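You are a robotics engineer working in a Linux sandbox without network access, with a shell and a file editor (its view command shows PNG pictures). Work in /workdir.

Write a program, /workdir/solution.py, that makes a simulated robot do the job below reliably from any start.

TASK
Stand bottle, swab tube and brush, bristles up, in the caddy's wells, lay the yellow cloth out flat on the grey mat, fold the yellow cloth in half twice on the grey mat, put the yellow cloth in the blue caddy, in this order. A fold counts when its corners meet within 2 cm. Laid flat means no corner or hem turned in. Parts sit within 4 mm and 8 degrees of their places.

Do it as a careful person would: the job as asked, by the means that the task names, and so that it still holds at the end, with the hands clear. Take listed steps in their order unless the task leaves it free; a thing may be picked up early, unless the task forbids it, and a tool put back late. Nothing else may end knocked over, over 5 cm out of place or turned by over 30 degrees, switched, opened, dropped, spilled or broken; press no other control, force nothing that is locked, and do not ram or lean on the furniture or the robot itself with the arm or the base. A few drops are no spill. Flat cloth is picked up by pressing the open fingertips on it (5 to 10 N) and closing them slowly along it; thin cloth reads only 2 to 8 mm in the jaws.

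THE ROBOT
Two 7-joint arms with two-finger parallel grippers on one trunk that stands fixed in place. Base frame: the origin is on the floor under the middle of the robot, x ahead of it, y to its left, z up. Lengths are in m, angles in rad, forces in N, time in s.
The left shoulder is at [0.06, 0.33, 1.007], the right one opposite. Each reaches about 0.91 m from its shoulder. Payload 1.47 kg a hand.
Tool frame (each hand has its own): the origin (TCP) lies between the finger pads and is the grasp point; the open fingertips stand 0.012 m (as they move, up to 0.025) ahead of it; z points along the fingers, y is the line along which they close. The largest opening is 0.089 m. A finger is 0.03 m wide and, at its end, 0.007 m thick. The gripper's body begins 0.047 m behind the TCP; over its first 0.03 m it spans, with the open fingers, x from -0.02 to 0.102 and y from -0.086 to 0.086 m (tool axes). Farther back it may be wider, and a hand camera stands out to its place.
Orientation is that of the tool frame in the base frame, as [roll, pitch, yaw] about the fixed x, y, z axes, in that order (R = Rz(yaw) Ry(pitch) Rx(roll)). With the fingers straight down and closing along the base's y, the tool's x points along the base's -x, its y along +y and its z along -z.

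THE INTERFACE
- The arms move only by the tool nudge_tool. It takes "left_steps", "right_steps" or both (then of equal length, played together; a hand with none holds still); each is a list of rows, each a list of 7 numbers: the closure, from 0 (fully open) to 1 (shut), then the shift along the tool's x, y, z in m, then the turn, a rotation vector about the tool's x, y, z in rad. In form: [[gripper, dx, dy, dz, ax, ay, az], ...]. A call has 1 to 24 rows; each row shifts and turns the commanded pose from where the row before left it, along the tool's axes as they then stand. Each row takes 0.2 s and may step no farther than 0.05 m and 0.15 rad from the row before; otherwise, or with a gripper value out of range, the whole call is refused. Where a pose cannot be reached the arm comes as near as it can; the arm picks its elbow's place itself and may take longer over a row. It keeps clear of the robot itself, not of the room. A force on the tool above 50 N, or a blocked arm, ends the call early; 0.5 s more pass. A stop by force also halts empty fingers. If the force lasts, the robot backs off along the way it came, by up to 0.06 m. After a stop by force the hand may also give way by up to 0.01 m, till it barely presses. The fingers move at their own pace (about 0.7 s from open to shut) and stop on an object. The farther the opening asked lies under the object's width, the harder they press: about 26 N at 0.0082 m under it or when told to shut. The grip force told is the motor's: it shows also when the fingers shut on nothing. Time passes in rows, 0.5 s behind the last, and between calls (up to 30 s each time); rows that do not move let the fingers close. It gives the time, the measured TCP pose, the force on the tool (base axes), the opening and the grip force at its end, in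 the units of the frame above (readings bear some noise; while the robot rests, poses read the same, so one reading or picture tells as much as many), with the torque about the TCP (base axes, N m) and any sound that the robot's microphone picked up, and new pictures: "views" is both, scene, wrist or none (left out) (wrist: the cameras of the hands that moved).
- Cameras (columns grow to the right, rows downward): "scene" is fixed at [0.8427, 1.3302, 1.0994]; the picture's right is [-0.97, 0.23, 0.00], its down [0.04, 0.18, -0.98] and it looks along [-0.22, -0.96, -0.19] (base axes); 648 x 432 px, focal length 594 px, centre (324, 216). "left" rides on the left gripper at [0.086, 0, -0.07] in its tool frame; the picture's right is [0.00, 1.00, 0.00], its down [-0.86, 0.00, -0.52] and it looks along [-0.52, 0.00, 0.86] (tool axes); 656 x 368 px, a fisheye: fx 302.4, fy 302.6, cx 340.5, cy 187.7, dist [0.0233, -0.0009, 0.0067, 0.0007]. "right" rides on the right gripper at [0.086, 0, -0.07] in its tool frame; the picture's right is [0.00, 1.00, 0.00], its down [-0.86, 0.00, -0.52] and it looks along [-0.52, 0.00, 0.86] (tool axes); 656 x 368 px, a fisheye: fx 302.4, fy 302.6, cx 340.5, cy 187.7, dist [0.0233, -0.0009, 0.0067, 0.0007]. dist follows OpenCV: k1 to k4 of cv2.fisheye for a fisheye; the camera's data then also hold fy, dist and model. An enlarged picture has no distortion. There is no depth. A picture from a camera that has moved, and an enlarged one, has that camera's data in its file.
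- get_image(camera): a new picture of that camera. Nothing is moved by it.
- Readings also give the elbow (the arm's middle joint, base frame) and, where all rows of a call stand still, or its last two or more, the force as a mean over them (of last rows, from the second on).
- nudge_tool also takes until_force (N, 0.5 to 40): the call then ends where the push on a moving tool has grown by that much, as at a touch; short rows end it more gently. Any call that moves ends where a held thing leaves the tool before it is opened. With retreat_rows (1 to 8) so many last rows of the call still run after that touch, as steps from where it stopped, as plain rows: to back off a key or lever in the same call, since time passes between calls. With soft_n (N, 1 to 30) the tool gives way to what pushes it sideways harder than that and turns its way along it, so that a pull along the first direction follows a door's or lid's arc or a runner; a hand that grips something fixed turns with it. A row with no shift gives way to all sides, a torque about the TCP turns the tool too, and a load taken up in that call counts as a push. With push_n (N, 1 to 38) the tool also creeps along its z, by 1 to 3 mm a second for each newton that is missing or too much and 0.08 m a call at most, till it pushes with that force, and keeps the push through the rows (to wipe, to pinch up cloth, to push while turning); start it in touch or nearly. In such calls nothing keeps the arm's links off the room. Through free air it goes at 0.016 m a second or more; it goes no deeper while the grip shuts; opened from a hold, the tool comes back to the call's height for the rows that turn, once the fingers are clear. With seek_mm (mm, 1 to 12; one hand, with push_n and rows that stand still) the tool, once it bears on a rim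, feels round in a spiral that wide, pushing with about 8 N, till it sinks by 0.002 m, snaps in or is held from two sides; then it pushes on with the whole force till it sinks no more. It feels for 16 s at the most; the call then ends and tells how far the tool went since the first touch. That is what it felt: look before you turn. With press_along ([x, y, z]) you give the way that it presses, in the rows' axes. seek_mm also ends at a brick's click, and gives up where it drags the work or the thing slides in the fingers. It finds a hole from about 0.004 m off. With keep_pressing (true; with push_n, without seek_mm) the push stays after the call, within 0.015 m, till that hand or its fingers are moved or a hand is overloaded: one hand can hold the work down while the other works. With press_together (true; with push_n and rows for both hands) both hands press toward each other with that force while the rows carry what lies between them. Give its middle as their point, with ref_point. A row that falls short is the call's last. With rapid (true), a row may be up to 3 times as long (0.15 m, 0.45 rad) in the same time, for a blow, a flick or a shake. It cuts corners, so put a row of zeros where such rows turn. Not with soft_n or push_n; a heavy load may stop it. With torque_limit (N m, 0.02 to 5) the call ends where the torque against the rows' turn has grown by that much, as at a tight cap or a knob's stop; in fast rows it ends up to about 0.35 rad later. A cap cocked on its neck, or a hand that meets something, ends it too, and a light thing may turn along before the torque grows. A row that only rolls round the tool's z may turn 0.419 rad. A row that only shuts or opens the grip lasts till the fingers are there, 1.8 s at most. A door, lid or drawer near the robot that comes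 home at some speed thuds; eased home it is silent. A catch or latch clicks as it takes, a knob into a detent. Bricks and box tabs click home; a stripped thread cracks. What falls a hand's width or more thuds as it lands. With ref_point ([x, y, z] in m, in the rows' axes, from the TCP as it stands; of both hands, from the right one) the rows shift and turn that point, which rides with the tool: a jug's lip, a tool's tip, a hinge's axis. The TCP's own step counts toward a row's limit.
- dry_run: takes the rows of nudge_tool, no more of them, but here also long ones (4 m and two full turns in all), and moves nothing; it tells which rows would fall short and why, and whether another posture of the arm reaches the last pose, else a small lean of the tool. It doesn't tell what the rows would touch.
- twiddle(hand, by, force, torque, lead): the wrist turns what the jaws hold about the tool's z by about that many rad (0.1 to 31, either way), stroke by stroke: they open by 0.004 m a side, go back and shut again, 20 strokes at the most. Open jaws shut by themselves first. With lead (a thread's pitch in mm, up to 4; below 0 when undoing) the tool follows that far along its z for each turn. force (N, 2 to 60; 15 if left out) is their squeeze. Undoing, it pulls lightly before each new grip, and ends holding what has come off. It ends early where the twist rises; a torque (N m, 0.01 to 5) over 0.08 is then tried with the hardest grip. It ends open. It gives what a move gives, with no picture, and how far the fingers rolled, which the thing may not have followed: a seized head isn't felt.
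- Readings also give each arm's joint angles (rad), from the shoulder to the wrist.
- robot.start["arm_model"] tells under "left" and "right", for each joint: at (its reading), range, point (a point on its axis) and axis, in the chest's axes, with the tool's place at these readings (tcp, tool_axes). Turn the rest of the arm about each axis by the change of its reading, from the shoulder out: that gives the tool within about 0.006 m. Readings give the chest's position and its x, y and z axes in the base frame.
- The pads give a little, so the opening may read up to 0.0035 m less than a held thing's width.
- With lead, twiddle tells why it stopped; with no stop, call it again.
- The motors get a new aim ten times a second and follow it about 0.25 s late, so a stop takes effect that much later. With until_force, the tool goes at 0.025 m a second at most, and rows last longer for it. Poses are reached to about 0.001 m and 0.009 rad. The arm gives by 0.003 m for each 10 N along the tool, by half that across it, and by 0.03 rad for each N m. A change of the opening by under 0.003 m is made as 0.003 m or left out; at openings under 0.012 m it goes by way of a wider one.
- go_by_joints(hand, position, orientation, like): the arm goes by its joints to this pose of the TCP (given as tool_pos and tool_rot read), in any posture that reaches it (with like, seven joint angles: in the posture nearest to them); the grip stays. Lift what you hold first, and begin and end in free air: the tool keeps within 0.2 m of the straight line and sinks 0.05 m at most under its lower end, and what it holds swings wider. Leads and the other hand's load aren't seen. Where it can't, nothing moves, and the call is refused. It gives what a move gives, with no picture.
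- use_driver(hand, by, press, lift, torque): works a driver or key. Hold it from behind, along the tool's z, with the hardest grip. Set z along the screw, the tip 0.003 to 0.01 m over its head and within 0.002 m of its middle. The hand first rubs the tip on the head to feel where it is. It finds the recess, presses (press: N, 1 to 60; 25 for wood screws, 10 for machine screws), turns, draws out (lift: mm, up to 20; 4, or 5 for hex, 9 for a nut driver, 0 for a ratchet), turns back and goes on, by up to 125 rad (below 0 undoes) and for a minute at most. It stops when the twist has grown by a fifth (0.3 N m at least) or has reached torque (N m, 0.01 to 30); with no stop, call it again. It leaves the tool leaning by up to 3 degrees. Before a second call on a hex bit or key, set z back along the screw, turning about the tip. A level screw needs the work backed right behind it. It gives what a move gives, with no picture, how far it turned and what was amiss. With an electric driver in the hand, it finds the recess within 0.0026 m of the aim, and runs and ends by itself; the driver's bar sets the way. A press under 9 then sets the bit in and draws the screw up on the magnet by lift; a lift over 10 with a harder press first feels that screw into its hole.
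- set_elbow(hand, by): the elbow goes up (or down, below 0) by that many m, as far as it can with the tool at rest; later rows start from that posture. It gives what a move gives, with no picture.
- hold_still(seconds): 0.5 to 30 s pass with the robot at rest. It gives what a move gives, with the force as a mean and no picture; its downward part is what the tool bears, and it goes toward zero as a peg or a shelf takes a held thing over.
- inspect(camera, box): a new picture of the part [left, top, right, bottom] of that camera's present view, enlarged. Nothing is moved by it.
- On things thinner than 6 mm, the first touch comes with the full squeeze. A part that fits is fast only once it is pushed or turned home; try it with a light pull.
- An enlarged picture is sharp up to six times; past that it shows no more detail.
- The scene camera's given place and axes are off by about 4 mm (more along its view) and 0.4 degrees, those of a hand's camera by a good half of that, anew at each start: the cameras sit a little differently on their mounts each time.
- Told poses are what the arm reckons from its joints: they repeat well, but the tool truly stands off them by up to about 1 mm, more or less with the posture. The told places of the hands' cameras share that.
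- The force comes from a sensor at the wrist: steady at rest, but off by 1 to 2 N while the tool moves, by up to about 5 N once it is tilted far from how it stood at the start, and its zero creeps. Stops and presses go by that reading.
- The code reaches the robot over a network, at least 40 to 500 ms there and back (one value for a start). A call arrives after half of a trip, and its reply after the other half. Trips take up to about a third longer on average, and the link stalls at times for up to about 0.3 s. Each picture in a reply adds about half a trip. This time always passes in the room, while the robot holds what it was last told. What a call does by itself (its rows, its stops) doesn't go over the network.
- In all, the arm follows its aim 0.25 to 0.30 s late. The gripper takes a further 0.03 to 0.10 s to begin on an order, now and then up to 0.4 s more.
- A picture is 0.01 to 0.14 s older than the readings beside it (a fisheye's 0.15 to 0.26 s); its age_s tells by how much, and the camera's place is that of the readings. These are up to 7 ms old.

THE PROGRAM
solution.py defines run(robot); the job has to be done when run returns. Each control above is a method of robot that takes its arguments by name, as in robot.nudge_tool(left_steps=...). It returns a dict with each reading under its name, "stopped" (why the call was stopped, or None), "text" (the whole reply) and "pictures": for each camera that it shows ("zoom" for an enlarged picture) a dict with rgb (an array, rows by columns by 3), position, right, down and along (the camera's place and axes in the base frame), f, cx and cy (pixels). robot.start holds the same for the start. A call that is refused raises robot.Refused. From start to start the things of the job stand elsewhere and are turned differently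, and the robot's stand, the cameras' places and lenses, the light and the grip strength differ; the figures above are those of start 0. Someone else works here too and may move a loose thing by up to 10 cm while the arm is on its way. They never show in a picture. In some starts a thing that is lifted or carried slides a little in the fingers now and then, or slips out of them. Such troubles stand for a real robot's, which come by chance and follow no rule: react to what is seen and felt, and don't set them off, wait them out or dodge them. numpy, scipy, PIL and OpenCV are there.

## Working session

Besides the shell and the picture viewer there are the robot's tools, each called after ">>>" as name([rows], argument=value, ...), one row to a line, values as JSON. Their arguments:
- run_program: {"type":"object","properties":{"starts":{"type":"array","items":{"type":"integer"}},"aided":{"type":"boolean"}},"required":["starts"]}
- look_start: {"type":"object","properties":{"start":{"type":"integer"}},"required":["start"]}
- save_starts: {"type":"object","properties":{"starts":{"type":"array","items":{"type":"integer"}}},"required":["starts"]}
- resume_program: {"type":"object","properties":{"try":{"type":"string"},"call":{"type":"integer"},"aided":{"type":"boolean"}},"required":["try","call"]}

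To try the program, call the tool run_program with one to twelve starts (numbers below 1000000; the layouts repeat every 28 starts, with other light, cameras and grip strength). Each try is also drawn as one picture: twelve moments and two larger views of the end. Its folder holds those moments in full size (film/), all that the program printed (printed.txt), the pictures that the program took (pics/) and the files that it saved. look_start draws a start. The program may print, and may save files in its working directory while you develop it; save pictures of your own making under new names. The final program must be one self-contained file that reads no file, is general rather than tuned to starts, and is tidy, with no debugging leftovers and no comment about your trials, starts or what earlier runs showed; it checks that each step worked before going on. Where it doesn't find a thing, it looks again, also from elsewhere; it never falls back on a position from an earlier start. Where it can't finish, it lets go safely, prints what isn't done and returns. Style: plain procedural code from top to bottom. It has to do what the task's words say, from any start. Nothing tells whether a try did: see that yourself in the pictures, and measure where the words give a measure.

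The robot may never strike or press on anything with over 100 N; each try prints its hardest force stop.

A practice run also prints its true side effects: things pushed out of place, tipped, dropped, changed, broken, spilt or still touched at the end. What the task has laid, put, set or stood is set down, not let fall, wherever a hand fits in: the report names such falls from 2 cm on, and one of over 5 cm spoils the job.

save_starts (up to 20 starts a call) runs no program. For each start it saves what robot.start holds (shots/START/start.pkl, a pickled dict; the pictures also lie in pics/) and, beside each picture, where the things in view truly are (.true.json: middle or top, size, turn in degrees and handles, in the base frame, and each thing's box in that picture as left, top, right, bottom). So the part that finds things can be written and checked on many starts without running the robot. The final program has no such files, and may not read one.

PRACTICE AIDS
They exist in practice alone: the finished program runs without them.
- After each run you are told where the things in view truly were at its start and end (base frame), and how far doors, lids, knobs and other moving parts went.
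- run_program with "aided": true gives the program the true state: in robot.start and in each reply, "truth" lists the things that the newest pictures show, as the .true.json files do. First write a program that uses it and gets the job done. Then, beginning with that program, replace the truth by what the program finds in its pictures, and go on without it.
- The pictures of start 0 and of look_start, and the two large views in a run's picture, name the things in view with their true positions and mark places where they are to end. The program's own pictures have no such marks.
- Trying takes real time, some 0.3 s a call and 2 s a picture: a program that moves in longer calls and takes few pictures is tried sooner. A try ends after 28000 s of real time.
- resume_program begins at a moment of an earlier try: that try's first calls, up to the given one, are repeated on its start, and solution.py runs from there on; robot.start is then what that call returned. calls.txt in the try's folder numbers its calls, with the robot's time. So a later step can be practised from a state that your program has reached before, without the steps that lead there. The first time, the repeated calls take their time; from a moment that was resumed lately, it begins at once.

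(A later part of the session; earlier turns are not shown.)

```bash
cd /workdir; wc -l src/*.py; cat src/cloth_move.py
```

```text
   330 src/base.py
   186 src/bench.py
    44 src/c1.py
    48 src/c10.py
    29 src/c11.py
    47 src/c12.py
    32 src/c13.py
    41 src/c14.py
    40 src/c15.py
    51 src/c16.py
    17 src/c17.py
    26 src/c18.py
    21 src/c19.py
    42 src/c2.py
    21 src/c20.py
    20 src/c21.py
    14 src/c22.py
    25 src/c23.py
    21 src/c24.py
    17 src/c25.py
    11 src/c26.py
    23 src/c3.py
    21 src/c4.py
    23 src/c5.py
    33 src/c6.py
    18 src/c7.py
    19 src/c8.py
    16 src/c9.py
    57 src/cdev.py
   574 src/cloth_move.py
   187 src/cloth_see.py
    11 src/d1.py
    34 src/dev.py
    26 src/e1.py
    24 src/e2.py
    16 src/e3.py
    17 src/e4.py
    12 src/e5.py
     9 src/e6.py
    24 src/e7.py
    13 src/e8.py
   471 src/items.py
    37 src/main.py
   130 src/old_cloth_move.py
   397 src/old_cloth_move2.py
   413 src/old_cloth_move3.py
   432 src/old_cloth_move4.py
   434 src/old_cloth_move5.py
   480 src/old_cloth_move6.py
   534 src/old_cloth_move7.py
   510 src/old_cloth_move8.py
   539 src/old_cloth_move9.py
  6617 total
# ---------------------------------------------------------------- taking hold of the cloth

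OFF = 0.005  # how far beyond the cloth's edge the outer finger comes down
DEPTH = 0.033  # how far inside that edge the inner finger does


def holds_cloth(hand):
    return GRIP[hand] == 1 and (width(hand) > 0.0005 or VAR.get(hand))


def fingertips(hand):
    p, R = pose(hand)
    return p + tip_ahead(width(hand)) * R[:, 2]


def heading_of(hand):
    return outward(hand, pose(hand)[0]) + twist(hand, *pose(hand))


def touch_pose(hand, xy, heading, opening, roll=np.eye(3), least=0.0):
    """The least leaning tool pose that has the fingertips on the bench about xy and the hand clear, or None."""
    for tilt in np.arange(least, least + 0.8, 0.025) * np.sign(np.cos(heading - outward(hand, xy))):
        R = roll @ lean(heading, tilt)
        touch = tip_ahead(opening) * R[:, 2] - np.clip(0.08 * tilt, -0.012, 0.012) * R[:, 0]
        p = vec(xy - touch[:2], WORLD["table"] + 0.002 + tip_drop(R, opening))
        if spare_reach(hand, p + 0.05 * UP, R) > 0.005:
            free = abs(twist(hand, p, R)) < 2.7 and xy[0] > WORLD["edge"] + 0.02 and clearance(p, R, opening, obstacles(None)) > 0.004
            return (p, R) if free else None
    return None


def step_roll(edge, gap):
    """The roll that keeps the outer finger on the mat while the inner one, so far from it, stands on an edge's layers."""
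    return rotv(edge.get("thick", 0) / (max(gap, 0.016) + 0.007) * np.cross(vec(edge["inward"], 0), UP))


def pinch_pose(hand, edge, side, depth=DEPTH):
    """The pose for pinching an edge or corner along its inward line, the camera on the given side of that line."""
    xy, heading = edge["at"] + (depth - OFF) / 2 * edge["inward"], bearing(edge["inward"]) + side * np.pi / 2
    return touch_pose(hand, xy, heading, depth + OFF, step_roll(edge, depth + OFF), edge.get("tilt", 0.0))


def glide(by, to, rows, **options):
    """Shift hands, hand -> vector, while their closure goes to a value."""
    steps = {h: [[g, *(by[h] @ pose(h)[1] / rows), 0, 0, 0] for g in np.linspace(GRIP[h], to, rows + 1)[1:]] for h in by}
    GRIP.update(dict.fromkeys(by, to))
    return play(steps, **options)


def touch_down(hand, p, R):
    """Come down from just above a pose till the fingertips bear on the bench."""
    move({hand: [(vec(p[:2], pose(hand)[0][2]), R), (p + 0.02 * UP, R)]}, step=0.015)
    go(hand, p - 0.008 * UP, R, step=0.005, until_force=3)


def lift(hands):
    move({h: [(within_reach(h, pose(h)[0] + 0.06 * UP, pose(h)[1]), pose(h)[1])] for h in hands}, step=0.015)


def hover(hand, p, R):
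    """Go over a pose with open fingers and look at the cloth from there."""
    if not holds_cloth(other(hand)):
        make_room(hand, p)
    GRIP[hand] = 0.0
    low = norm(pose(hand)[0] - p) < 0.08
    travel(hand, p + 0.05 * UP, R, over=0.05 if low else 0.17, rest=2)
    return see_cloth(picture(hand), p, 0.12, 0.0006)


def nip(grips, edge, opening):
    """Press the fingertips down about an edge, hand -> pose, and push it toward the inner fingers, which stay where they are."""
    gaps, rows = np.linspace(opening, 0, int(opening / 0.0045) + 1), {}
    for hand, (p, R) in grips.items():
        unrolled = step_roll(edge, opening).T @ R
        inner = [step_roll(edge, gap) @ (vec(gap / 2 * edge["inward"], 0) + tip_ahead(opening) * unrolled[:, 2]) for gap in gaps]
        poses = [(p + inner[0] - finger, step_roll(edge, gap) @ unrolled) for gap, finger in zip(gaps, inner)]
        rows[hand] = [[closure(gap), *((p1 - p0) @ R0), *Rot.from_matrix(R0.T @ R1).as_rotvec()] for gap, (p0, R0), (p1, R1) in zip(gaps[1:], poses, poses[1:])]
        GRIP[hand] = closure(opening)
        touch_down(hand, p, R)
    press = {"push_n": 7, "press_along": unit(sum(-UP @ R for _, R in grips.values())).tolist()}
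    jaws(list(grips), closure(opening), rows=2, **press)
    for hand in grips: show('pressed', hand); print('    moment', NOW[hand + '_moment'], 'tipz', round(fingertips(hand)[2], 4))  # DEV
    GRIP.update(dict.fromkeys(grips, 1.0))
    play(rows, **press)
    for hand in grips: show('nipped', hand); print('    moment', NOW[hand + '_moment'], 'tipz', round(fingertips(hand)[2], 4))  # DEV


def pinch(hand, edge, side, depths):
    """Pinch up the cloth at an edge or corner, deeper at each try; returns the depth that held, or None."""
    for depth in depths:
        grip = pinch_pose(hand, edge, side, depth)
        view = grip and hover(hand, *grip)
        if view is None:
            return None
        if "doubt" in edge:
            tip = tip_near(tips(view), edge, 0.02)
            seen = view["line"][np.argmin(np.linalg.norm(view["line"] - edge["at"], axis=1))] if tip is None else tip["at"]
        else:
            line = edge["at"] + np.outer(np.arange(-0.03, 0.03, 0.0005), edge["inward"])
            inside = sample(view, view["mask"], line) > 0.5
            seen = edge["at"] if inside.all() else line[np.argmax(inside)]
        print('   hover', hand, edge["at"], seen - edge["at"], round(np.arccos(min(1,-grip[1][2, 2])), 2))  # DEV
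        edge, moved = dict(edge, at=seen), norm(seen - edge["at"])
        grip = pinch_pose(hand, edge, side, depth)
        if grip is None or moved > 0.02:
            return None
        nip({hand: grip}, edge, depth + OFF)
        shift(hand, 0.008 * UP, rest=1)
        print('   pinched', hand, depth, width(hand))  # DEV
        if width(hand) > 0.0015:
            return depth
        release([hand])
    return None


def release(hands, aside=0.018):
    """Open the hands, each gliding outward so that its inner finger does not push the cloth, and lift them."""
    for h in hands: VAR[h] = False  # DEV
    ways = {h: unit(pose(h)[1][:2, 1]) for h in hands}
    glide({h: vec(aside * way * np.sign(way @ (pose(h)[0][:2] - on_mat(0, 0))), 0) for h, way in ways.items()}, closure(0.036), 4)
    lift(hands)


def tip_pose(xy, height, R):
    """The tool pose that has the lowest corner of the shut fingertips so high over the mat at xy."""
    return vec(xy - tip_ahead(0) * R[:2, 2], WORLD["table"] + 0.002 + height + tip_drop(R, 0)), R


def hold_pose(hand, xy, height, heading, tilt=0.0, roll=np.eye(3)):
    """Likewise, for a tool that leans toward heading by tilt, is rolled so, and leans from the shoulder as much as the arm needs."""
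    axis = vec(toward(outward(hand, xy) - np.pi / 2), 0)
    for angle in np.arange(0, 1.3, 0.03):
        p, R = tip_pose(xy, height, roll @ rotv(angle * axis) @ lean(heading, tilt))
        if spare_reach(hand, p, R) > 0.02:
            break
    return within_reach(hand, p, R), R


def draw(steps, step=0.022, rest=0):
    """Move hands that hold the cloth through steps, each hand -> pose; False if one lost it or did not arrive."""
    hands = list(steps[0])
    move({h: [s[h] for s in steps] for h in hands}, step=step, turn=0.12, rest=rest)
    if not all(holds_cloth(h) and norm(pose(h)[0] - steps[-1][h][0]) < 0.015 for h in hands): show('DRAW FAILED'); print('   ', [(NOW[h + "_joint angles"], steps[-1][h][0]) for h in hands], NOW['text'][:400])  # DEV
    return all(holds_cloth(h) and norm(pose(h)[0] - steps[-1][h][0]) < 0.015 for h in hands)


def put_down():
    """Let go of whatever the hands still hold, after drawing it down on to the mat if it hangs."""
    shut, hands = [h for h in HANDS if GRIP[h] == 1], [h for h in HANDS if holds_cloth(h)]
    if any(fingertips(h)[2] > WORLD["table"] + 0.045 for h in hands):
        height = min(fingertips(h)[2] for h in hands) - WORLD["table"]
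        spots = ((0.09, max(height, 0.12), 0.5), (0.09, 0.015, 0))
        if len(hands) == 1:
            shut, GRIP[other(hands[0])] = hands, 0.0
            park(other(hands[0]))
            spots = ((-0.06, max(height, 0.25), 0.5), (0.04, 0.1, 0.2), (0.14, 0.015, 0))
        draw([{h: hold_pose(h, on_mat(-0.04, SIGN[h] * y if h == "left" or len(hands) == 2 else y), z, share * heading_of(h)) for h in hands} for y, z, share in spots])
        WORLD["cloth"] = on_mat(0, 0)
    if shut:
        release(shut)


# ---------------------------------------------------------------- laying the cloth out

def grab(view):
    """Take a loop of the cloth's top layer with one hand, away from its outline; returns that hand, or None."""
    depth = ndimage.distance_transform_edt(view["mask"])
    spots = places(view, depth > 0.75 * depth.max())[::20]
    for hand in HANDS:
        for xy in sorted(spots, key=lambda xy: norm(xy - SHOULDER[hand][:2])):
            grip = touch_pose(hand, xy, outward(hand, xy), 0.055)
            if grip:
                p, R = grip
                park(other(hand))
                GRIP[hand] = closure(0.055)
                travel(hand, p + 0.06 * UP, R)
                go(hand, p + 0.007 * UP, R, step=0.012)
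                jaws(hand, 1.0, rows=7)
                shift(hand, 0.025 * UP, rest=1)
                print('   grabbed', hand, xy, 'w', width(hand) * 1000)  # DEV
                if width(hand) < 0.0018:
                    jaws(hand, closure(0.055), rows=3)
                    touch_down(hand, p, R)
                    jaws(hand, 1.0, rows=11, push_n=6)
                    shift(hand, 0.025 * UP, rest=1)
                    print('   grabbed again', 'w', width(hand) * 1000)  # DEV
                return hand if holds_cloth(hand) else None
    raise Trouble("the yellow cloth is out of reach")


def level(hand, slant, dip=0.0):
    """Tool axes with the camera underneath and the fingers about level, slanted toward the other arm."""
    return lean(-SIGN[hand] * slant, np.pi / 2 - dip) @ rotv(np.pi * UP)


def take_hanging(hand, hung, z, by_hem):
    """Take the hanging cloth by the faces of its lowest corner, about at z, or of a hem beside that, which leaves no crease.

    hung(turn) is the pose in which the other hand holds the cloth turned by so much. False if it was not taken.
    """
    holder, axis, turn = other(hand), fingertips(other(hand))[:2], 0.0

    def watch(slant):
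        R = level(hand, slant, 0.5)
        return vec(axis - 0.28 * toward(-SIGN[hand] * slant), max(z + 0.01, WORLD["table"] + 0.13)) - R @ CAMERA, R

    GRIP[hand], slants = closure(0.075), [0.85, 1.2, 1.55]
    jaws(hand, GRIP[hand])
    unwind(hand, *watch(1.2), wrist=(1.6, 1.1, 1.1))
    for _ in range(5):
        cams = []
        for slant in slants:
            go(hand, *watch(slant), rest=1)
            cams.append(picture(hand))
            snap('h'); print('   watch', hand, round(1000 * norm(pose(hand)[0] - watch(slant)[0])), NOW[hand + "_joint angles"])  # DEV
        slants.reverse()
        found, askew = lowest_corner(cams, vec(axis, z), 0.055 if by_hem else 0.025), 0.6
        if found:
            tip, near, far = found[0], *sorted(found[1:], key=lambda p: p[:2] @ toward(-SIGN[hand] * 1.2))
            z, askew = tip[2], wrap(2 * (bearing(far - near) + SIGN[hand] * 1.2)) / 2
            print('   askew', round(askew, 2), 'turn', round(turn, 2))  # DEV
            if abs(askew) < 0.85:
                R = level(hand, 1.2 - SIGN[hand] * np.clip(askew, -0.3, 0.35))
                p = near if by_hem else tip + 0.018 * UP - 0.006 * R[:, 2]
                p[2] = max(p[2], WORLD["table"] + 0.135)
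                go(hand, p - 0.13 * R[:, 2], R)
                go(hand, p, R, step=0.02, rest=1)
                hand_view('at', hand)  # DEV
                jaws(hand, 1.0, rows=6)
                jaws(hand, 1.0, rows=2)
                hand_view('shut', hand); print('   taken', hand, 'w', width(hand) * 1000, round(1000 * norm(pose(hand)[0] - p)), NOW[hand + "_joint angles"], near_corner(p))  # DEV
                VAR[hand] = by_hem or int(near_corner(p)[3:]) < 40  # DEV
                if holds_cloth(hand):
                    return True
                askew = 0.3
                jaws(hand, closure(0.075), rows=3)
                go(hand, p - 0.13 * R[:, 2], R)
        aims = [np.clip(turn - askew + k * np.pi, -0.9, 0.9) for k in (-1, 0, 1)]
        turns = np.linspace(turn, min(aims, key=lambda t: abs(np.sin(askew + t - turn))), 4)
        turn = turns[-1]
        if not draw([{holder: hung(t)} for t in turns[1:]], rest=4):
            break
    return False


def blend(a, b, t):
    return a @ rotv(t * Rot.from_matrix(a.T @ b).as_rotvec())


def swing_level(goal):
    """Bring two hands that hold the cloth one above the other to poses side by side, along arcs that keep their distance."""
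    start = {h: pose(h) for h in HANDS}
    middles, gaps = ([(pair["left"][0] + side * pair["right"][0]) / 2 for pair in (start, goal)] for side in (1, -1))
    steps = []
    for t in np.linspace(0.2, 1, 5):
        gap = unit(gaps[0] + t * (gaps[1] - gaps[0])) * (norm(gaps[0]) + np.sqrt(t) * (norm(gaps[1]) - norm(gaps[0])) - 0.03 * t * (1 - t))
        steps.append({h: (middles[0] + t * (middles[1] - middles[0]) + SIGN[h] * gap, blend(start[h][1], goal[h][1], t)) for h in HANDS})
    return draw(steps, 0.03)


def expose_hem(view):
    """Get a free hem out of a heap: hang the cloth from a corner, take it near the opposite one too and lay it down doubled.

    The line between the hands is then beside the diagonal, so the larger half stands out with two of its corners.
    """
    first = grab(view)
    if first is None:
        return
    second, axis, height = other(first), on_mat(-0.08, -0.02), 0.53
    start, WORLD["cloth"] = fingertips(first)[:2], on_mat(0, 0)

    def by_loop(turn):
        return hold_pose(first, axis, height, outward(first, axis) + turn)

    def by_corner(turn):
        return hold_pose(second, axis, height, outward(second, axis) + turn, 1.0)

    if not (draw([{first: hold_pose(first, start + 0.3 * (axis - start), 0.3, heading_of(first))}, {first: by_loop(0)}], 0.03)
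            and take_hanging(second, by_loop, WORLD["table"] + 0.28, False)):
        return
    span = max(0.75 * norm(pose("left")[0] - pose("right")[0]), 0.17)
    if not swing_level({first: hold_pose(first, axis + vec(0, SIGN[first] * (span - 0.05)), 0.15, outward(first, axis) + SIGN[first] * 1.2),
< truncated lines 336-360 >
...ross) - 0.002, wrap(bearing(across) - turn - np.pi / 2)
    headings = {h: turn - SIGN[h] * np.pi * (0.75 if away else 0.25) + SIGN[h] * np.pi / 2 for h in HANDS}
    twists = {h: heading_of(h) - headings[h] for h in HANDS}

    def both(xy, height, apart, share=0.0):
        half = apart / 2 * toward(turn + np.pi / 2 + share * askew)
        poses = {h: hold_pose(h, xy + SIGN[h] * half, height, headings[h] + share * twists[h]) for h in HANDS}
        return poses if min(spare_reach(h, *poses[h]) for h in HANDS) > 0.018 else both(xy - vec(0.004, 0), height, apart, share)

    def pull():
        return (NOW["right_ft_force"][1] - NOW["left_ft_force"][1]) / 2

    WORLD.update(cloth=on_mat(0, 0), held_away=away)
    hang = on_mat(-0.04, -0.01)
    rise = [both(middle + t * (hang - middle), 0.04 + 0.31 * t, span - 0.012 * np.sqrt(t), 1 - t) for t in np.linspace(0.1, 1, 6)]
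    if not draw(rise, rest=3):
        return
    slack, span, widest = pull(), span - 0.012, SIDE - 0.044 if span < SIDE - 0.04 else span + 0.015
    while pull() - slack < 1.2 and span < widest:
        span += 0.006
        if not draw([both(hang, 0.35, span)], rest=3):
            return
    print(f'   span {span:.3f} pull {pull() - slack:.2f}')  # DEV
    span -= 0.004 if pull() - slack > 1.2 else 0.001
    end, aside = ahead * (SIDE / 2 - 0.023) - 0.006, np.clip(2 * (span - 0.255), 0, 0.07) - 0.004
    way = ((0.29, 0.32, 0), (0.29, 0.275, 0), (0.245, 0.23, 0), (0.16, 0.145, 0), (0.07, 0.065, 0), (-0.004, 0.02, 0), (0, 0.018, 0.002))
    draw([both(on_mat(end - ahead * back, aside), height, span - loose) for back, height, loose in way], 0.02)


def one_hem(view, a, b):
    """Whether two tips pass for the ends of one hem: both look like corners, and the outline runs straight between them."""
    line = np.roll(view["line"], -a["index"], 0)
    bulge = min(gap_to_segment(part, a["at"], b["at"]).max() for part in np.split(line, [(b["index"] - a["index"]) % len(line) or 1]))
    return 0.255 < norm(a["at"] - b["at"]) < SIDE + 0.014 and a["doubt"] + b["doubt"] < 2 * SURE and bulge < 0.02


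def spread(view):
    """Lay the cloth anew by the two ends of a hem, if possible not the one held last; False if there is no such pair."""
    print('  tips', [(t["at"], round(float(t["doubt"]), 1), near_corner(t["at"])) for t in view["tips"] if t["doubt"] < 5])  # DEV
    pairs = []
    for a, b in product(view["tips"], repeat=2):
        across = a["at"] - b["at"]
        turns = [cross(unit(across), t["inward"]) for t in (a, b)]
        if unit(across)[1] > 0.45 and turns[0] * turns[1] > 0 and one_hem(view, a, b) and pinch_pose("left", a, 1) and pinch_pose("right", b, -1):
            away = bool(turns[0] > 0)
            pairs.append((a["doubt"] + b["doubt"] - 60 * norm(across) + 3 * (away == WORLD.get("held_away", True)), a, b, away))
    if pairs:
        _, a, b, away = min(pairs, key=lambda pair: pair[0])
        print('  pair', a["at"], b["at"], round(a["doubt"], 1), round(b["doubt"], 1), away)  # DEV
        if pinch("right", b, -1, (DEPTH, 0.04, 0.052)) and pinch("left", a, 1, (DEPTH, 0.04, 0.052)):
            lay_out(away)
    return bool(pairs)


def smooth(square, corners):
    """Press on the tips at both ends of a hem and slide them to the corners of a square on the mat; False if they are too far off."""
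    if None in corners:
        return False
    mat = WORLD["mat"]
    turn = np.clip(square[2] - mat[2], -0.05, 0.05)
    room = (MAT - SIDE * (np.cos(turn) + abs(np.sin(turn)))) / 2 - 0.012
    middle = np.clip((square[:2] - mat[:2]) @ toward(mat[2] + vec(0, np.pi / 2)), -room, room)
    goals = corners_of(vec(on_mat(*middle), mat[2] + turn))
    moves = [goal["at"] - tip["at"] for tip, goal in zip(corners, goals)]
    print('  strokes', [np.round(m * 1000) for m in moves])  # DEV
    hem = min(({"right": 0, "left": 3}, {"right": 1, "left": 2}), key=lambda hem: sum(moves[k] @ goals[k]["inward"] - norm(moves[k]) / 2 for k in hem.values()))
    grips = {}
    for hand, k in hem.items():
        ends = [c[k]["at"] + 0.002 * goals[k]["inward"] for c in (corners, goals)]
        far = max(ends, key=lambda xy: norm(xy - SHOULDER[hand][:2]))
        grip = touch_pose(hand, far, bearing(goals[k]["inward"]) + SIGN[hand] * np.pi / 2, 0.003)
        if grip is None or norm(moves[k]) > 0.06:
            return False
        grips[hand] = (grip[0] + vec(ends[0] - far, 0), grip[1])
    for hand, (p, R) in grips.items():
        GRIP[hand] = closure(0.003)
        travel(hand, p + 0.03 * UP, R)
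        touch_down(hand, p, R)
    move({h: [(pose(h)[0] + vec(moves[k], 0), pose(h)[1])] for h, k in hem.items()}, step=0.005, push_n=4)
    lift(HANDS)
    return True


def pat(hand, xy, way, height):
    """Sweep a curled edge outward along way, at a height over the mat, and press it flat at xy."""
    grip = next(filter(None, (touch_pose(hand, xy, bearing(way) + side * np.pi / 2, 0.003) for side in np.sign(cross(way, xy - SHOULDER[hand][:2])) * vec(1, -1))), None)
    if grip is not None:
        p, R = grip
        make_room(hand, p)
        GRIP[hand] = closure(0.003)
        travel(hand, p + vec(-0.045 * way, 0.04), R, over=0.07 if norm(pose(hand)[0] - p) < 0.15 else 0.17)
        move({hand: [(p + vec(-0.04 * way, height), R), (p + vec(-0.015 * way, height), R), (p + (height + 0.003) * UP, R)]}, step=0.006)
        go(hand, p - 0.004 * UP, R, step=0.004, until_force=4)
        lift([hand])


def blunt_corners(view, square):
    """The corners of a cloth that lies open whose tips are turned in, each as the middle of its fold and the way outward."""
    found = []
    for corner in corners_of(square) if view["area"] > 0.8 * SIDE ** 2 else []:
        depth = view["line"] @ corner["inward"]
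        fold = view["line"][depth < depth.min() + 0.006]
        if 0.027 < np.ptp(cross(fold, corner["inward"])) < 0.09:
            found.append((fold.mean(0), -corner["inward"]))
    return found


# ---------------------------------------------------------------- folding the cloth and putting it away

def fold_lengthwise(square):
    """Pinch up the cloth's middle line with both hands, let the halves hang together and lay them down; False if it was lost."""
    opening, turn, ahead = 0.04, square[2], toward(WORLD["mat"][2])
    hems = {h: square[:2] + SIGN[h] * SIDE / 2 * toward(turn + np.pi / 2) for h in ("right", "left")}
    grips = {h: touch_pose(h, hems[h] + 0.02 * unit(square[:2] - hems[h]), turn - SIGN[h] * np.pi / 2, opening) for h in hems}
    for hand, grip in grips.items():
        view = grip and hover(hand, *grip)
        if view is None or np.linalg.norm(view["line"] - hems[hand], axis=1).min() > 0.012:
            return False
    for hand, (p, R) in grips.items():
        GRIP[hand] = closure(opening)
        touch_down(hand, p, R)
    jaws(HANDS, closure(opening), rows=2, push_n=7)
    jaws(HANDS, 1.0, rows=9, push_n=7)
    show('ridge')  # DEV
    middle = (fingertips("left") + fingertips("right"))[:2] / 2
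    half, drop = norm(fingertips("left") - fingertips("right")) / 2 - 0.001, (SIDE - opening) / 2

    def both(xy, height, turn=WORLD["mat"][2], roll=0.0):
        rolled = rotv(roll * np.cross(vec(ahead, 0), UP))
        return {h: hold_pose(h, xy + SIGN[h] * half * toward(turn + np.pi / 2), height, turn - SIGN[h] * np.pi / 2, 0, rolled) for h in HANDS}

    end = on_mat(-0.15 + opening / 2, 0)
    way = ((drop + 0.01, drop + 0.025, 0), (drop + 0.01, drop, 0), (0.09, 0.085, 0.1), (0.04, 0.04, 0.2), (0, 0.012, 0.3))
    if not (draw([both(middle, 0.012, turn)]) and draw([both(middle, 0.08, turn), both(middle, drop + 0.025)])
            and draw([both(end + back * ahead, height, roll=roll) for back, height, roll in way])):
        return False
    release(HANDS, 0.012)
    WORLD["cloth"] = end + 0.06 * ahead
    return True


def lower_and_release():
    """Give up a fold: bring both hands straight down to the mat and open them."""
    move({h: [(pose(h)[0] - max(fingertips(h)[2] - WORLD["table"] - 0.03, 0) * UP, pose(h)[1])] for h in HANDS}, step=0.02)
    release(HANDS)


def fold_across(view, depth):
    """Fold the right end of the once folded cloth on to its left end, a hand at each corner; False if it was not carried over."""
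    middle, ahead, left, size = folded_box(view)
    end = {"at": middle - (size[1] / 2 - 0.002) * left, "inward": left, "thick": 0.0021}
    line = view["line"] - middle
    hems = fit_line(line[(np.abs(line @ left) < size[1] / 2 - 0.025) & (line @ ahead > 0)])[1]
    way = unit(hems / (hems @ left) + 0.005 * ahead)
    # The near hand leans far forward, which keeps its body away from the other hand's.
    tilts, rolls = {"left": 0.0, "right": 1.0}, {"left": 0.8, "right": 0.4}
    places = {"left": size[0] / 2 - 0.034, "right": 0.018 - size[0] / 2}
    grips = {h: pinch_pose(h, dict(end, at=end["at"] + places[h] * ahead, tilt=tilts[h]), -1, depth) for h in HANDS}
    view = None not in grips.values() and hover("left", *grips["left"])
    if not view or np.linalg.norm(view["line"] - end["at"] - places["left"] * ahead, axis=1).min() > 0.008:
        return False
    p, R = grips["right"]
    GRIP["right"] = 0.0
    travel("right", p + vec(-0.09 * ahead, 0.04), R, over=0.12)
    go("right", p + 0.04 * UP, R, rest=1)
    done = norm(pose("right")[0] - p) < 0.045
    if done:
        nip(grips, end, depth + OFF)
        starts, run = {h: fingertips(h)[:2] for h in HANDS}, SIDE - 2 * depth - VAR['short']

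        def both(t):
            """The hands turn over with the cloth, so that the pinched hem falls open outward."""
            along, height = run / 2 * (1 - np.cos(t) * (1 - 0.08 * np.sin(t))), 0.013 + 0.017 * t / np.pi + 0.095 * np.sin(t)
            turn = np.clip(t / 1.5 - 0.7, 0, 1) * vec(-ahead, 0)
            return {h: hold_pose(h, starts[h] + along * way, height, bearing(ahead), tilts[h], rotv(rolls[h] * turn)) for h in HANDS}

        done = draw([{h: (pose(h)[0] + 0.012 * UP, pose(h)[1]) for h in HANDS}], rest=2)
        cl('raised'); show('raised')  # DEV
        done = done and width("left") > 0.003 and draw([both(t) for t in np.linspace(0.25, np.pi, 12)], 0.02, rest=1)
        cl('down'); show('down')  # DEV
    if done:
        jaws(HANDS, closure(0.036), rows=4)
        move({h: [(within_reach(h, pose(h)[0] + vec(0.045 * left, 0.03), pose(h)[1]), pose(h)[1])] for h in HANDS}, step=0.012)
        lift(HANDS)
        cl('folded')  # DEV
        WORLD.update(cloth=middle + SIDE / 4 * left, diagonal=unit(ahead + left))
    elif GRIP["right"] == 1:
        lower_and_release()
    shift("right", vec(-0.08 * ahead - 0.05 * left, 0.0))
    park("right")
    return done


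def lies_in_tray(view):
    middle, ahead = tray()
    return np.abs((view["line"] - middle) @ toward(bearing(ahead) + vec(0, np.pi / 2))).max() < 0.104


def stow(view):
    """Take the folded cloth by the corner where its folds meet and draw it over the caddy's wall into the tray; False if it is out of reach."""
    middle, ahead, left, size = folded_box(view)
    out = max((a * size[0] / 2 * ahead + b * size[1] / 2 * left for a in (-1, 1) for b in (-1, 1)), key=lambda v: -v @ WORLD["diagonal"])
    corner, inward, opening = middle + out, -unit(out), 0.06
    park("left")
    find_wells_again()
    grip = touch_pose("right", corner + 0.014 * inward, bearing(inward), opening)
    if grip is None:
        return False
    view = hover("right", *grip)
    if view is None or abs(((view["line"] - corner) @ inward).min() - 0.004) > 0.012 or abs(cross(view["middle"] - corner, inward)) > 0.02:
        print('   moved?', view and (((view["line"] - corner) @ inward).min(), cross(view["middle"] - corner, inward)))  # DEV
        return True
    GRIP["right"] = closure(opening)
    touch_down("right", *grip)
    jaws("right", GRIP["right"], rows=2, push_n=4)
    jaws("right", 1.0, rows=12, push_n=4)
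    show('corner', 'right')  # DEV
    goal, ahead = tray()
    left = ahead[::-1] * [-1, 1]
    way = ((-0.035, 0.28, 0.03, 1.1), (-0.008, 0.2, 0.05, 1.25), (0.006, 0.14, 0.065, 1.25), (0.01, 0.07, 0.085, 1.2), (0, 0.01, 0.08, 0.9),
           (-0.04, -0.04, 0.045, 0.7), (-0.072, -0.072, 0.016, 0.7))
    way = [spot for spot in way[:-1] if spot[1] < (corner - goal) @ left] + [way[-1]]
    draw([{"right": hold_pose("right", goal + x * ahead + y * left, height, bearing(ahead) + turn)} for x, y, height, turn in way], 0.02, rest=1)
    cl('in tray')  # DEV
    WORLD.update(diagonal=toward(heading_of("right")), cloth=fingertips("right")[:2] + 0.09 * toward(heading_of("right")))
    if fingertips("right")[2] < WORLD["table"] + 0.045:
        jaws("right", closure(0.03), rows=4)
        lift(["right"])
    return True


def put_cloth_away():
    """Look at the cloth and take the next step that its state calls for, till it lies folded in the tray."""
    WORLD.update(cloth=WORLD["heap"][:, :2].mean(0) if len(WORLD["heap"]) else on_mat(0, 0), heap=np.zeros((0, 4)))
    folds, strokes, patted, stale, misses = 0, 0, False, 0, 0
    for _ in range(90):
        view = find_cloth()
        snap('o'); print(f'LOOK folds {folds} area {view["area"] / SIDE ** 2:.3f} t={NOW["time"]:.0f}')  # DEV
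        square, share = fit_square(view), view["area"] / SIDE ** 2
        corners, blunt = [tip_near(view["tips"], corner, 0.07) for corner in corners_of(square)], blunt_corners(view, square)
        packed = folds == 2 and lies_folded(view, 2)
        if packed and lies_in_tray(view):
            return
        if packed and not patted:
            middle, ahead, left, size = folded_box(view)
            pat("left", middle + (size[0] / 2 - 0.017) * ahead + (size[1] / 2 - 0.009) * left, left, 0.015)
            cl('patted'); closeup(middle + size[0] / 2 * ahead + size[1] / 2 * left)  # DEV
            patted = True
        elif packed:
            folds = 2 if stow(view) else 3
        elif folds == 1 and misses < 3 and lies_folded(view, 1) and margin_on_mat(view["line"]) > 0:
            folds += fold_across(view, 0.038 + 0.006 * misses)
            misses += 1
        elif lies_flat(view, corners):
            folds, strokes, patted, stale, misses = int(fold_lengthwise(square)), 0, False, 0, 0
        elif share > 0.91 and strokes < 4 and smooth(square, corners):
            strokes += 1
        elif blunt and not patted and share > 0.95 and stale > 1:
            for xy, way in blunt:
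                print('  sweep', xy, way)  # DEV
                pat("left" if xy[1] > square[1] or xy[0] > square[0] else "right", xy + 0.008 * way, way, 0.004)
            strokes, patted = min(strokes, 2), True
        else:
            if folds or not spread(view):
                expose_hem(view)
            folds, strokes, patted, stale = 0, 0, False, stale + 1
        put_down()
    raise Trouble("the yellow cloth did not come to lie folded in the caddy")
```

```bash
cd /workdir; sed -n 236,272p src/cloth_move.py; echo ------; cat src/cloth_see.py; cat src/cdev.py
```

```text
                jaws(hand, closure(0.075), rows=3)
                go(hand, p - 0.13 * R[:, 2], R)
        aims = [np.clip(turn - askew + k * np.pi, -0.9, 0.9) for k in (-1, 0, 1)]
        turns = np.linspace(turn, min(aims, key=lambda t: abs(np.sin(askew + t - turn))), 4)
        turn = turns[-1]
        if not draw([{holder: hung(t)} for t in turns[1:]], rest=4):
            break
    return False


def blend(a, b, t):
    return a @ rotv(t * Rot.from_matrix(a.T @ b).as_rotvec())


def swing_level(goal):
    """Bring two hands that hold the cloth one above the other to poses side by side, along arcs that keep their distance."""
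    start = {h: pose(h) for h in HANDS}
    middles, gaps = ([(pair["left"][0] + side * pair["right"][0]) / 2 for pair in (start, goal)] for side in (1, -1))
    steps = []
    for t in np.linspace(0.2, 1, 5):
        gap = unit(gaps[0] + t * (gaps[1] - gaps[0])) * (norm(gaps[0]) + np.sqrt(t) * (norm(gaps[1]) - norm(gaps[0])) - 0.03 * t * (1 - t))
        steps.append({h: (middles[0] + t * (middles[1] - middles[0]) + SIGN[h] * gap, blend(start[h][1], goal[h][1], t)) for h in HANDS})
    return draw(steps, 0.03)


def expose_hem(view):
    """Get a free hem out of a heap: hang the cloth from a corner, take it near the opposite one too and lay it down doubled.

    The line between the hands is then beside the diagonal, so the larger half stands out with two of its corners.
    """
    first = grab(view)
    if first is None:
        return
    second, axis, height = other(first), on_mat(-0.08, -0.02), 0.53
    start, WORLD["cloth"] = fingertips(first)[:2], on_mat(0, 0)

    def by_loop(turn):
------
# ---------------------------------------------------------------- seeing the cloth

SIDE = 0.298
PITCH = 0.002  # the spacing of the points of an outline
SURE = 2.4  # the doubt below which a tip is taken for a true corner


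def see_cloth(cam, centre, half, res=0.001, rise=0.003):
    """The cloth in a top view: its mask, and its outline as evenly spaced points that run anticlockwise; or None."""
    view = top_view(cam, WORLD["table"] + rise, centre, half, res)
    red, green, blue = cv2.split(view["rgb"])
    yellow = (np.minimum(red, green) - blue) / np.maximum(np.maximum(red, green), 0.05)
    x = view["origin"][0] + res * np.arange(len(red))[:, None]
    mask = view["seen"] & (yellow > np.where(x < WORLD["edge"], 0.5, 0.34)) & (red > 0.08) & (green < 1.1 * red)
    mask |= ~opened(view, ~mask, 0.014) & view["seen"] & (yellow > 0.12)  # the sheen on a crest is pale
    found = [m for m in patches(view, opened(view, mask, 0.003), 0.0006) if np.percentile(yellow[m], 70) > 0.5]
    if not found:
        return None
    mask = ndimage.binary_fill_holes(found[0])
    line = max(cv2.findContours(mask.astype(np.uint8), cv2.RETR_EXTERNAL, cv2.CHAIN_APPROX_NONE)[0], key=len)[:, 0, ::-1]
    line = view["origin"] + res * ndimage.gaussian_filter1d(line.astype(float), 1.2, axis=0, mode="wrap")
    if cross(line, np.roll(line, -1, 0)).sum() < 0:
        line = line[::-1]
    run = np.cumsum(np.linalg.norm(line - np.roll(line, 1, 0), axis=1))
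    line = np.column_stack([np.interp(np.arange(0, run[-1], PITCH), run, line[:, i], period=run[-1]) for i in range(2)])
    free = sample(view, ndimage.binary_erosion(view["seen"], iterations=3), line) > 0.9
    view.update(mask=mask, line=line, free=free, area=mask.sum() * res ** 2, middle=places(view, mask).mean(0))
    return view


def fit_line(points):
    """Middle and direction (from the first point on) of the line through points, and their scatter about it."""
    middle = points.mean(0)
    _, size, axes = np.linalg.svd(points - middle, full_matrices=False)
    return middle, axes[0] * np.sign(axes[0] @ (points[-1] - points[0])), size[1] / np.sqrt(len(points))


def meet(a, u, b, v):
    return a + u * cross(b - a, v) / cross(u, v)


def tips(view):
    """The outline's jutting points; doubt is low where one looks like a true corner that lies flat."""
    line, count = view["line"], len(view["line"])
    back, on = np.roll(line, 9, 0) - line, np.roll(line, -9, 0) - line
    angle = np.arctan2(cross(on, back), (on * back).sum(1)) % (2 * np.pi)
    shade = cv2.GaussianBlur(np.log(view["rgb"][..., 0] + 0.03), (0, 0), 0.0015 / view["res"])
    found = []
    for i in np.flatnonzero((angle == ndimage.minimum_filter1d(angle, 19, mode="wrap")) & (angle < 2.55)):
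        arms = [(i + side * np.arange(3, 22)) % count for side in (-1, 1)]
        if not view["free"][np.hstack([arm[:12] for arm in arms])].all():
            continue
        (a, u, rough_a), (b, v, rough_b) = (fit_line(line[arm[view["free"][arm]]]) for arm in arms)
        spread, inward = np.arctan2(cross(v, u), u @ v) % (2 * np.pi), unit(u + v)
        if spread > 2.7:
            continue
        blunt = norm(meet(a, u, b, v) - line[i]) if spread > 0.3 else 0.02
        patch = line[i] + np.array([r * toward(bearing(inward) + t * spread) for r in np.linspace(0.012, 0.045, 8) for t in np.linspace(-0.33, 0.33, 7)])
        parts = [abs(spread - np.pi / 2) / 0.2, max(blunt - 0.002, 0) / 0.003, (rough_a + rough_b) / 0.0012, sample(view, shade, patch).std() / 0.04]
        found.append({"at": meet(a, u, b, v) if blunt < 0.004 else line[i], "inward": inward, "doubt": sum(parts), "index": i,
                      "parts": np.array(parts),  # DEV
                      })
    return found


def find_cloth():
    """The whole cloth from high above, looking where it was last and then all over the bench."""
    xy = WORLD["cloth"]
    views = [(hand, *v) for pair in zip(*map(survey_poses, HANDS)) for hand, v in zip(HANDS, pair)]
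    for wide in [None, None, *views]:
        view = see_cloth(look(*wide), *BENCH, 0.003) if wide else {"middle": xy}
        for _ in range(3):
            if view is None:
                break
            xy = view["middle"]
            view = see_cloth(look("left" if xy[1] > on_mat(0, 0.12)[1] else "right", xy - vec(0.115, 0), 0.45, 0.0), xy, 0.34)
            if view is not None and (view["free"].all() or norm(view["middle"] - xy) < 0.02):
                WORLD["cloth"] = view["middle"]
                view["tips"] = tips(view)
                return view
    raise Trouble("the yellow cloth was not found")


def hanging_outlines(cam, at):
    """The outline of the hanging cloth, in the upright plane through at that faces the camera, once from each of its lowest tips on."""
    facing = vec(unit((cam["position"] - at)[:2]), 0)
    axes, level = np.array([UP, np.cross(facing, UP), facing]), WORLD["table"] * UP
    laid = dict(cam, **{k: axes @ cam[k] for k in ("right", "down", "along")})
    laid.update(position=axes @ (cam["position"] - at) + level, tool=(axes @ (cam["tool"][0] - at) + level, axes @ cam["tool"][1]))
    view = see_cloth(laid, vec(0, 0), 0.2, rise=0.0)
    if view is None:
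        return []
    z = view["line"][:, 0]
    low = np.flatnonzero((z == ndimage.minimum_filter1d(z, 15, mode="wrap")) & view["free"] & (z < z.min() + 0.03) & (z < z.max() - 0.065))
    return [at + np.roll(view["line"], -i, 0) @ axes[:2] for i in low[:4]]


def sighted(cams, points):
    """The place nearest to the sight lines from cameras through points, and by how much they miss it."""
    across = [np.eye(3) - np.outer(*[unit(p - cam["position"])] * 2) for cam, p in zip(cams, points)]
    place = np.linalg.solve(sum(across), sum(a @ p for a, p in zip(across, points)))
    return place, max(norm(a @ (place - p)) for a, p in zip(across, points))


def lowest_corner(cams, at, rise):
    """The hanging cloth's lowest corner in three pictures: its tip and the points of its two hems so much higher; or None."""
    for _ in range(2):
        found = [(*sighted(cams, [line[0] for line in lines]), lines) for lines in product(*(hanging_outlines(cam, at) for cam in cams))]
        print('   tips', [(f[0], round(f[1], 4)) for f in found if f[1] < 0.01])  # DEV
        found = [f for f in found if f[1] < 0.005 and norm(f[0] - at) < 0.2]
        if not found:
            return None
        at, _, lines = min(found, key=lambda f: f[0][2] + 5 * f[1])
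    first, *others = (line[np.flatnonzero(line[:, 2] > line[0, 2] + rise)[[0, -1]]] for line in lines)
    pairs = [[sighted(cams, points) for points in zip(first, *ends)] for ends in product(*((e, e[::-1]) for e in others))]
    hems = min(pairs, key=lambda pair: abs(unit(pair[0][0] - at) @ unit(pair[1][0] - at)) + 100 * (pair[0][1] + pair[1][1]))
    print('   lowest', at, near_corner(at), [(np.round(1000 * (h[0] - at)).tolist(), round(h[1], 4)) for h in hems])  # DEV
    return at, hems[0][0], hems[1][0]


def fit_square(view):
    """Middle and turn of the cloth-sized square on whose sides most of the outline lies."""
    line, offsets, best = view["line"] - view["middle"], np.arange(-0.06, 0.06, 0.0015), (-np.inf, None)
    for turn in WORLD["mat"][2] + np.arange(-np.pi / 4, np.pi / 4, 0.012):
        axes = toward(turn + vec(0, np.pi / 2)).T
        beyond = np.abs((line @ axes.T)[..., None] - offsets) - SIDE / 2
        score = (np.exp(-(beyond / 0.004) ** 2) - (beyond > 0.008)).sum(0)
        if score.max(1).sum() > best[0]:
            best = (score.max(1).sum(), vec(view["middle"] + offsets[score.argmax(1)] @ axes, turn))
    return best[1]


def corners_of(square):
    """The near right, far right, far left and near left corner of a cloth-sized square."""
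    ways = toward(square[2] + np.pi / 4 * vec(-3, -1, 1, 3)).T
    return [{"at": square[:2] + SIDE / np.sqrt(2) * way, "inward": -way} for way in ways]


def tip_near(found, corner, within):
    """The tip that best passes for a corner which is expected about there, or None."""
    near = [t for t in found if norm(t["at"] - corner["at"]) < within and t["inward"] @ corner["inward"] > 0.6]
    return min(near, key=lambda t: norm(t["at"] - corner["at"]) + 0.003 * t["doubt"], default=None)


def margin_on_mat(points):
    axes = toward(WORLD["mat"][2] + vec(0, np.pi / 2))
    return MAT / 2 - np.abs((points - on_mat(0, 0)) @ axes).max()


def lies_flat(view, corners):
    """Whether the cloth is on the mat with four flat corners and four straight hems of full length."""
    if None in corners:
        return False
    at = np.array([t["at"] for t in corners])
    sides = np.linalg.norm(at - np.roll(at, 1, 0), axis=1)
    dent = np.min([gap_to_segment(view["line"], at[k - 1], at[k]) for k in range(4)], 0).max()
    skew = abs(norm(at[0] - at[2]) - norm(at[1] - at[3]))
    print('   flat?', sides, f'dent {dent:.4f} skew {skew:.4f} margin {margin_on_mat(at):.4f}', [round(float(t["doubt"]), 1) for t in corners])  # DEV
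    return (np.abs(sides - SIDE).max() < 0.01 and dent < 0.007 and skew < 0.016 and margin_on_mat(view["line"]) > 0.004
            and max(t["doubt"] for t in corners) < 4.5 and view["area"] > 0.955 * SIDE ** 2)


def folded_box(view):
    """The folded cloth as its middle, the directions ahead and to the left along its sides, and its size along these."""
    middle, way, length, breadth = box_of(view["line"])
    if abs(way[1]) < abs(way[0]):
        way, length, breadth = way[::-1] * [-1, 1], breadth, length
    left = way * np.sign(way[1])
    return middle, vec(left[1], -left[0]), left, vec(breadth, length)


def ruffle(view):
    """The sharpest change of shade well inside the outline; rucks and creases make it large."""
    inside = ndimage.distance_transform_edt(view["mask"]) * view["res"]
    weight = (inside > 0.003).astype(np.float32)
    shade = np.log(view["rgb"][..., 0] + 0.03) * weight
    fine, coarse = (cv2.GaussianBlur(shade, (0, 0), blur / view["res"]) / np.maximum(cv2.GaussianBlur(weight, (0, 0), blur / view["res"]), 0.001)
                    for blur in (0.0015, 0.006))
    return np.abs(fine - coarse)[inside > 0.025].max(initial=0)


def lies_folded(view, folds):
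    """Whether the cloth looks folded in half so many times, its top smooth and no layer standing out."""
    size = folded_box(view)[3]
    over = size - vec(SIDE / 2, SIDE / folds)
    print('   folded?', folds, over, round(view["area"] / size.prod(), 3), f'ruffle {ruffle(view):.3f}')  # DEV
    return -0.02 < over.min() and over.max() < 0.02 and view["area"] > 0.88 * size.prod() and ruffle(view) < 0.075
LAST={'n':0}
_picture=picture
def picture(hand):
    LAST['cam']=_picture(hand); return LAST['cam']

def cl(tag):
    t=truth('cloth')
    if t:
        c=np.array(t['own_corners'])
        d={f'{i}{j}':int(round(1000*norm(c[i]-c[j]))) for i in range(4) for j in range(i+1,4)}
        print('  @'+tag,'open',t.get('lies_open'),'top',t.get('top_z'),str(np.round(c*1000-[0,0,740]).astype(int).tolist()).replace(' ',''),{k:v for k,v in d.items() if v<70} or '')
    return t

def snap(tag):
    LAST['n']+=1; tag=f"{LAST['n']:02d}{tag}"
    t = cl(tag)
    _pk.dump((LAST['cam'], t, {h: pose(h) for h in HANDS}), open(f'snap_{tag}.pkl', 'wb'))

def side_view(tag, p, half=0.09):
    cam=RIG.setdefault('scene', None) or call('get_image',camera='scene')['pictures']['scene']; RIG['scene']=cam
    d=vec(p)-cam['position']; z=d@cam['along']; u=cam['cx']+cam['f']*(d@cam['right'])/z; v=cam['cy']+cam['f']*(d@cam['down'])/z; h=half*cam['f']/z
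    im=call('inspect',camera='scene',box=[int(u-h),int(v-h*0.66),int(u+h),int(v+h*0.66)])['pictures']['zoom']['rgb']
    RIG['n']=RIG.get('n',0)+1
    im=cv2.resize(np.ascontiguousarray(im[...,::-1]),(480,320)); cv2.putText(im,tag,(3,14),0,0.5,(255,0,255),1)
    cv2.imwrite(f"sv_{RIG['n']:02d}.png",im); cl(tag)

def cloth_only(mat_y):
    mat_y=mat_y or (0.13 if start_number() in (1,8,9,16,27) else 0.08)
    WORLD.update(edge=0.495,mat=vec(0.71,mat_y,0),done=[],things={},heap=np.array([[0.75,0.41,0,0]]),
                 wells=np.array([[0.783,-0.178,0.78],[0.783,-0.2475,0.78],[0.783,-0.308,0.78]])+[0,mat_y-0.08,0])

def hand_view(tag,hand):
    im=picture(hand)['rgb']; RIG['n']=RIG.get('n',0)+1
    im=cv2.resize(np.ascontiguousarray(im[100:340,160:520,::-1]),(480,320)); cv2.putText(im,tag+' '+hand,(3,14),0,0.5,(255,0,255),1)
    cv2.imwrite(f"sv_{RIG['n']:02d}.png",im)

VAR={}
def start_number():
    T={0:(785,421),1:(766,458),2:(773,434),3:(779,399),4:(768,396),5:(767,403),6:(791,406),7:(773,410),8:(743,467),9:(757,437),10:(758,416),11:(774,381),12:(773,393),13:(772,382),14:(798,386),15:(788,373),16:(804,421),17:(791,380),18:(791,410),19:(752,379),20:(749,373),21:(754,369),22:(779,403),23:(769,402),24:(753,368),25:(749,443),26:(723,397),27:(762,438)}
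    c=np.array(truth('cloth')['centre'][:2])*1000
    return min(T,key=lambda k:norm(c-T[k]))

def which(robot):
    T={3: [112.6, 111.6, 109.2, 97.4, 98.5, 93.4], 23: [133.1, 129.9, 122.4, 125.3, 123.1, 115.4], 93: [106.8, 97.7, 90.2, 112.8, 104.7, 96.1], 8: [137.9, 127.4, 119.5, 108.9, 101.5, 93.7], 42: [106.7, 102.0, 96.3, 86.4, 76.9, 69.7], 5: [109.2, 101.3, 94.6, 117.9, 110.3, 98.5], 17: [130.9, 122.0, 115.6, 93.6, 86.7, 83.6], 98: [140.4, 135.0, 126.5, 96.0, 86.9, 79.1], 26: [123.3, 120.0, 115.6, 117.3, 108.8, 98.0], 27: [112.5, 107.4, 100.7, 123.7, 116.6, 111.1], 21: [157.7, 150.6, 141.0, 120.6, 115.3, 105.9], 9: [130.8, 122.8, 110.7, 127.0, 122.1, 113.6], 2: [148.7, 136.2, 124.7, 101.3, 87.4, 78.1], 70: [117.4, 112.4, 103.6, 84.5, 78.7, 72.8], 11: [146.6, 134.9, 125.6, 114.8, 103.1, 93.5], 25: [149.7, 138.4, 124.3, 134.8, 127.5, 120.2], 13: [137.9, 136.0, 130.0, 106.8, 102.8, 97.0], 6: [125.9, 120.8, 113.7, 90.2, 84.4, 75.6], 14: [149.0, 141.0, 127.2, 142.3, 133.4, 120.5], 19: [151.5, 135.1, 126.3, 112.7, 101.4, 93.9], 65: [162.6, 154.2, 138.5, 100.6, 95.8, 88.0], 29: [148.7, 146.2, 134.9, 166.1, 158.9, 146.5], 60: [151.7, 146.4, 129.0, 101.3, 96.7, 91.2], 30: [134.0, 128.4, 119.9, 107.5, 101.4, 94.9], 24: [119.5, 112.2, 104.0, 114.1, 106.3, 96.1], 7: [145.0, 131.2, 112.4, 129.2, 121.5, 107.5], 0: [152.9, 147.9, 135.5, 155.9, 144.3, 131.0], 31: [153.7, 144.8, 128.1, 129.1, 117.1, 101.7], 22: [144.0, 135.5, 125.9, 142.1, 129.2, 116.8], 20: [139.0, 126.2, 109.6, 118.3, 107.8, 94.6], 10: [113.7, 113.9, 113.0, 114.9, 112.0, 105.7], 18: [139.9, 132.1, 119.2, 112.7, 109.7, 103.4], 15: [135.5, 132.6, 125.7, 95.9, 90.7, 83.1], 32: [126.7, 118.7, 115.2, 106.5, 101.4, 100.7], 47: [134.6, 128.5, 120.5, 79.2, 74.7, 70.3], 88: [112.7, 108.6, 101.3, 120.1, 108.4, 93.8], 37: [113.7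, 107.2, 96.1, 128.9, 119.2, 103.8], 12: [117.1, 107.6, 92.9, 113.3, 102.1, 89.3], 16: [124.1, 123.4, 116.8, 115.8, 110.9, 95.8], 50: [124.4, 117.5, 108.7, 122.7, 117.1, 108.7], 78: [112.1, 106.9, 94.6, 98.3, 85.0, 70.8], 4: [132.4, 123.8, 114.4, 89.1, 83.9, 77.1], 1: [131.3, 121.2, 108.7, 120.0, 108.2, 97.2], 28: [125.2, 123.6, 119.1, 123.7, 122.1, 112.4]}
    v=np.hstack([robot.start['pictures'][c]['rgb'].mean((0,1)) for c in ('scene','left')])
    return min(T,key=lambda k:norm(T[k]-v))


def closeup(xy):
    look('left', xy - vec(0.02,0.0), 0.2, 0.0); snap('c')


def near_corner(p):
    t=truth('cloth')
    if not t: return ''
    d=np.linalg.norm(np.array(t['own_corners'])[:,:len(p)]-p,axis=1)
    return f'c{d.argmin()}:{d.min()*1000:.0f}'
```

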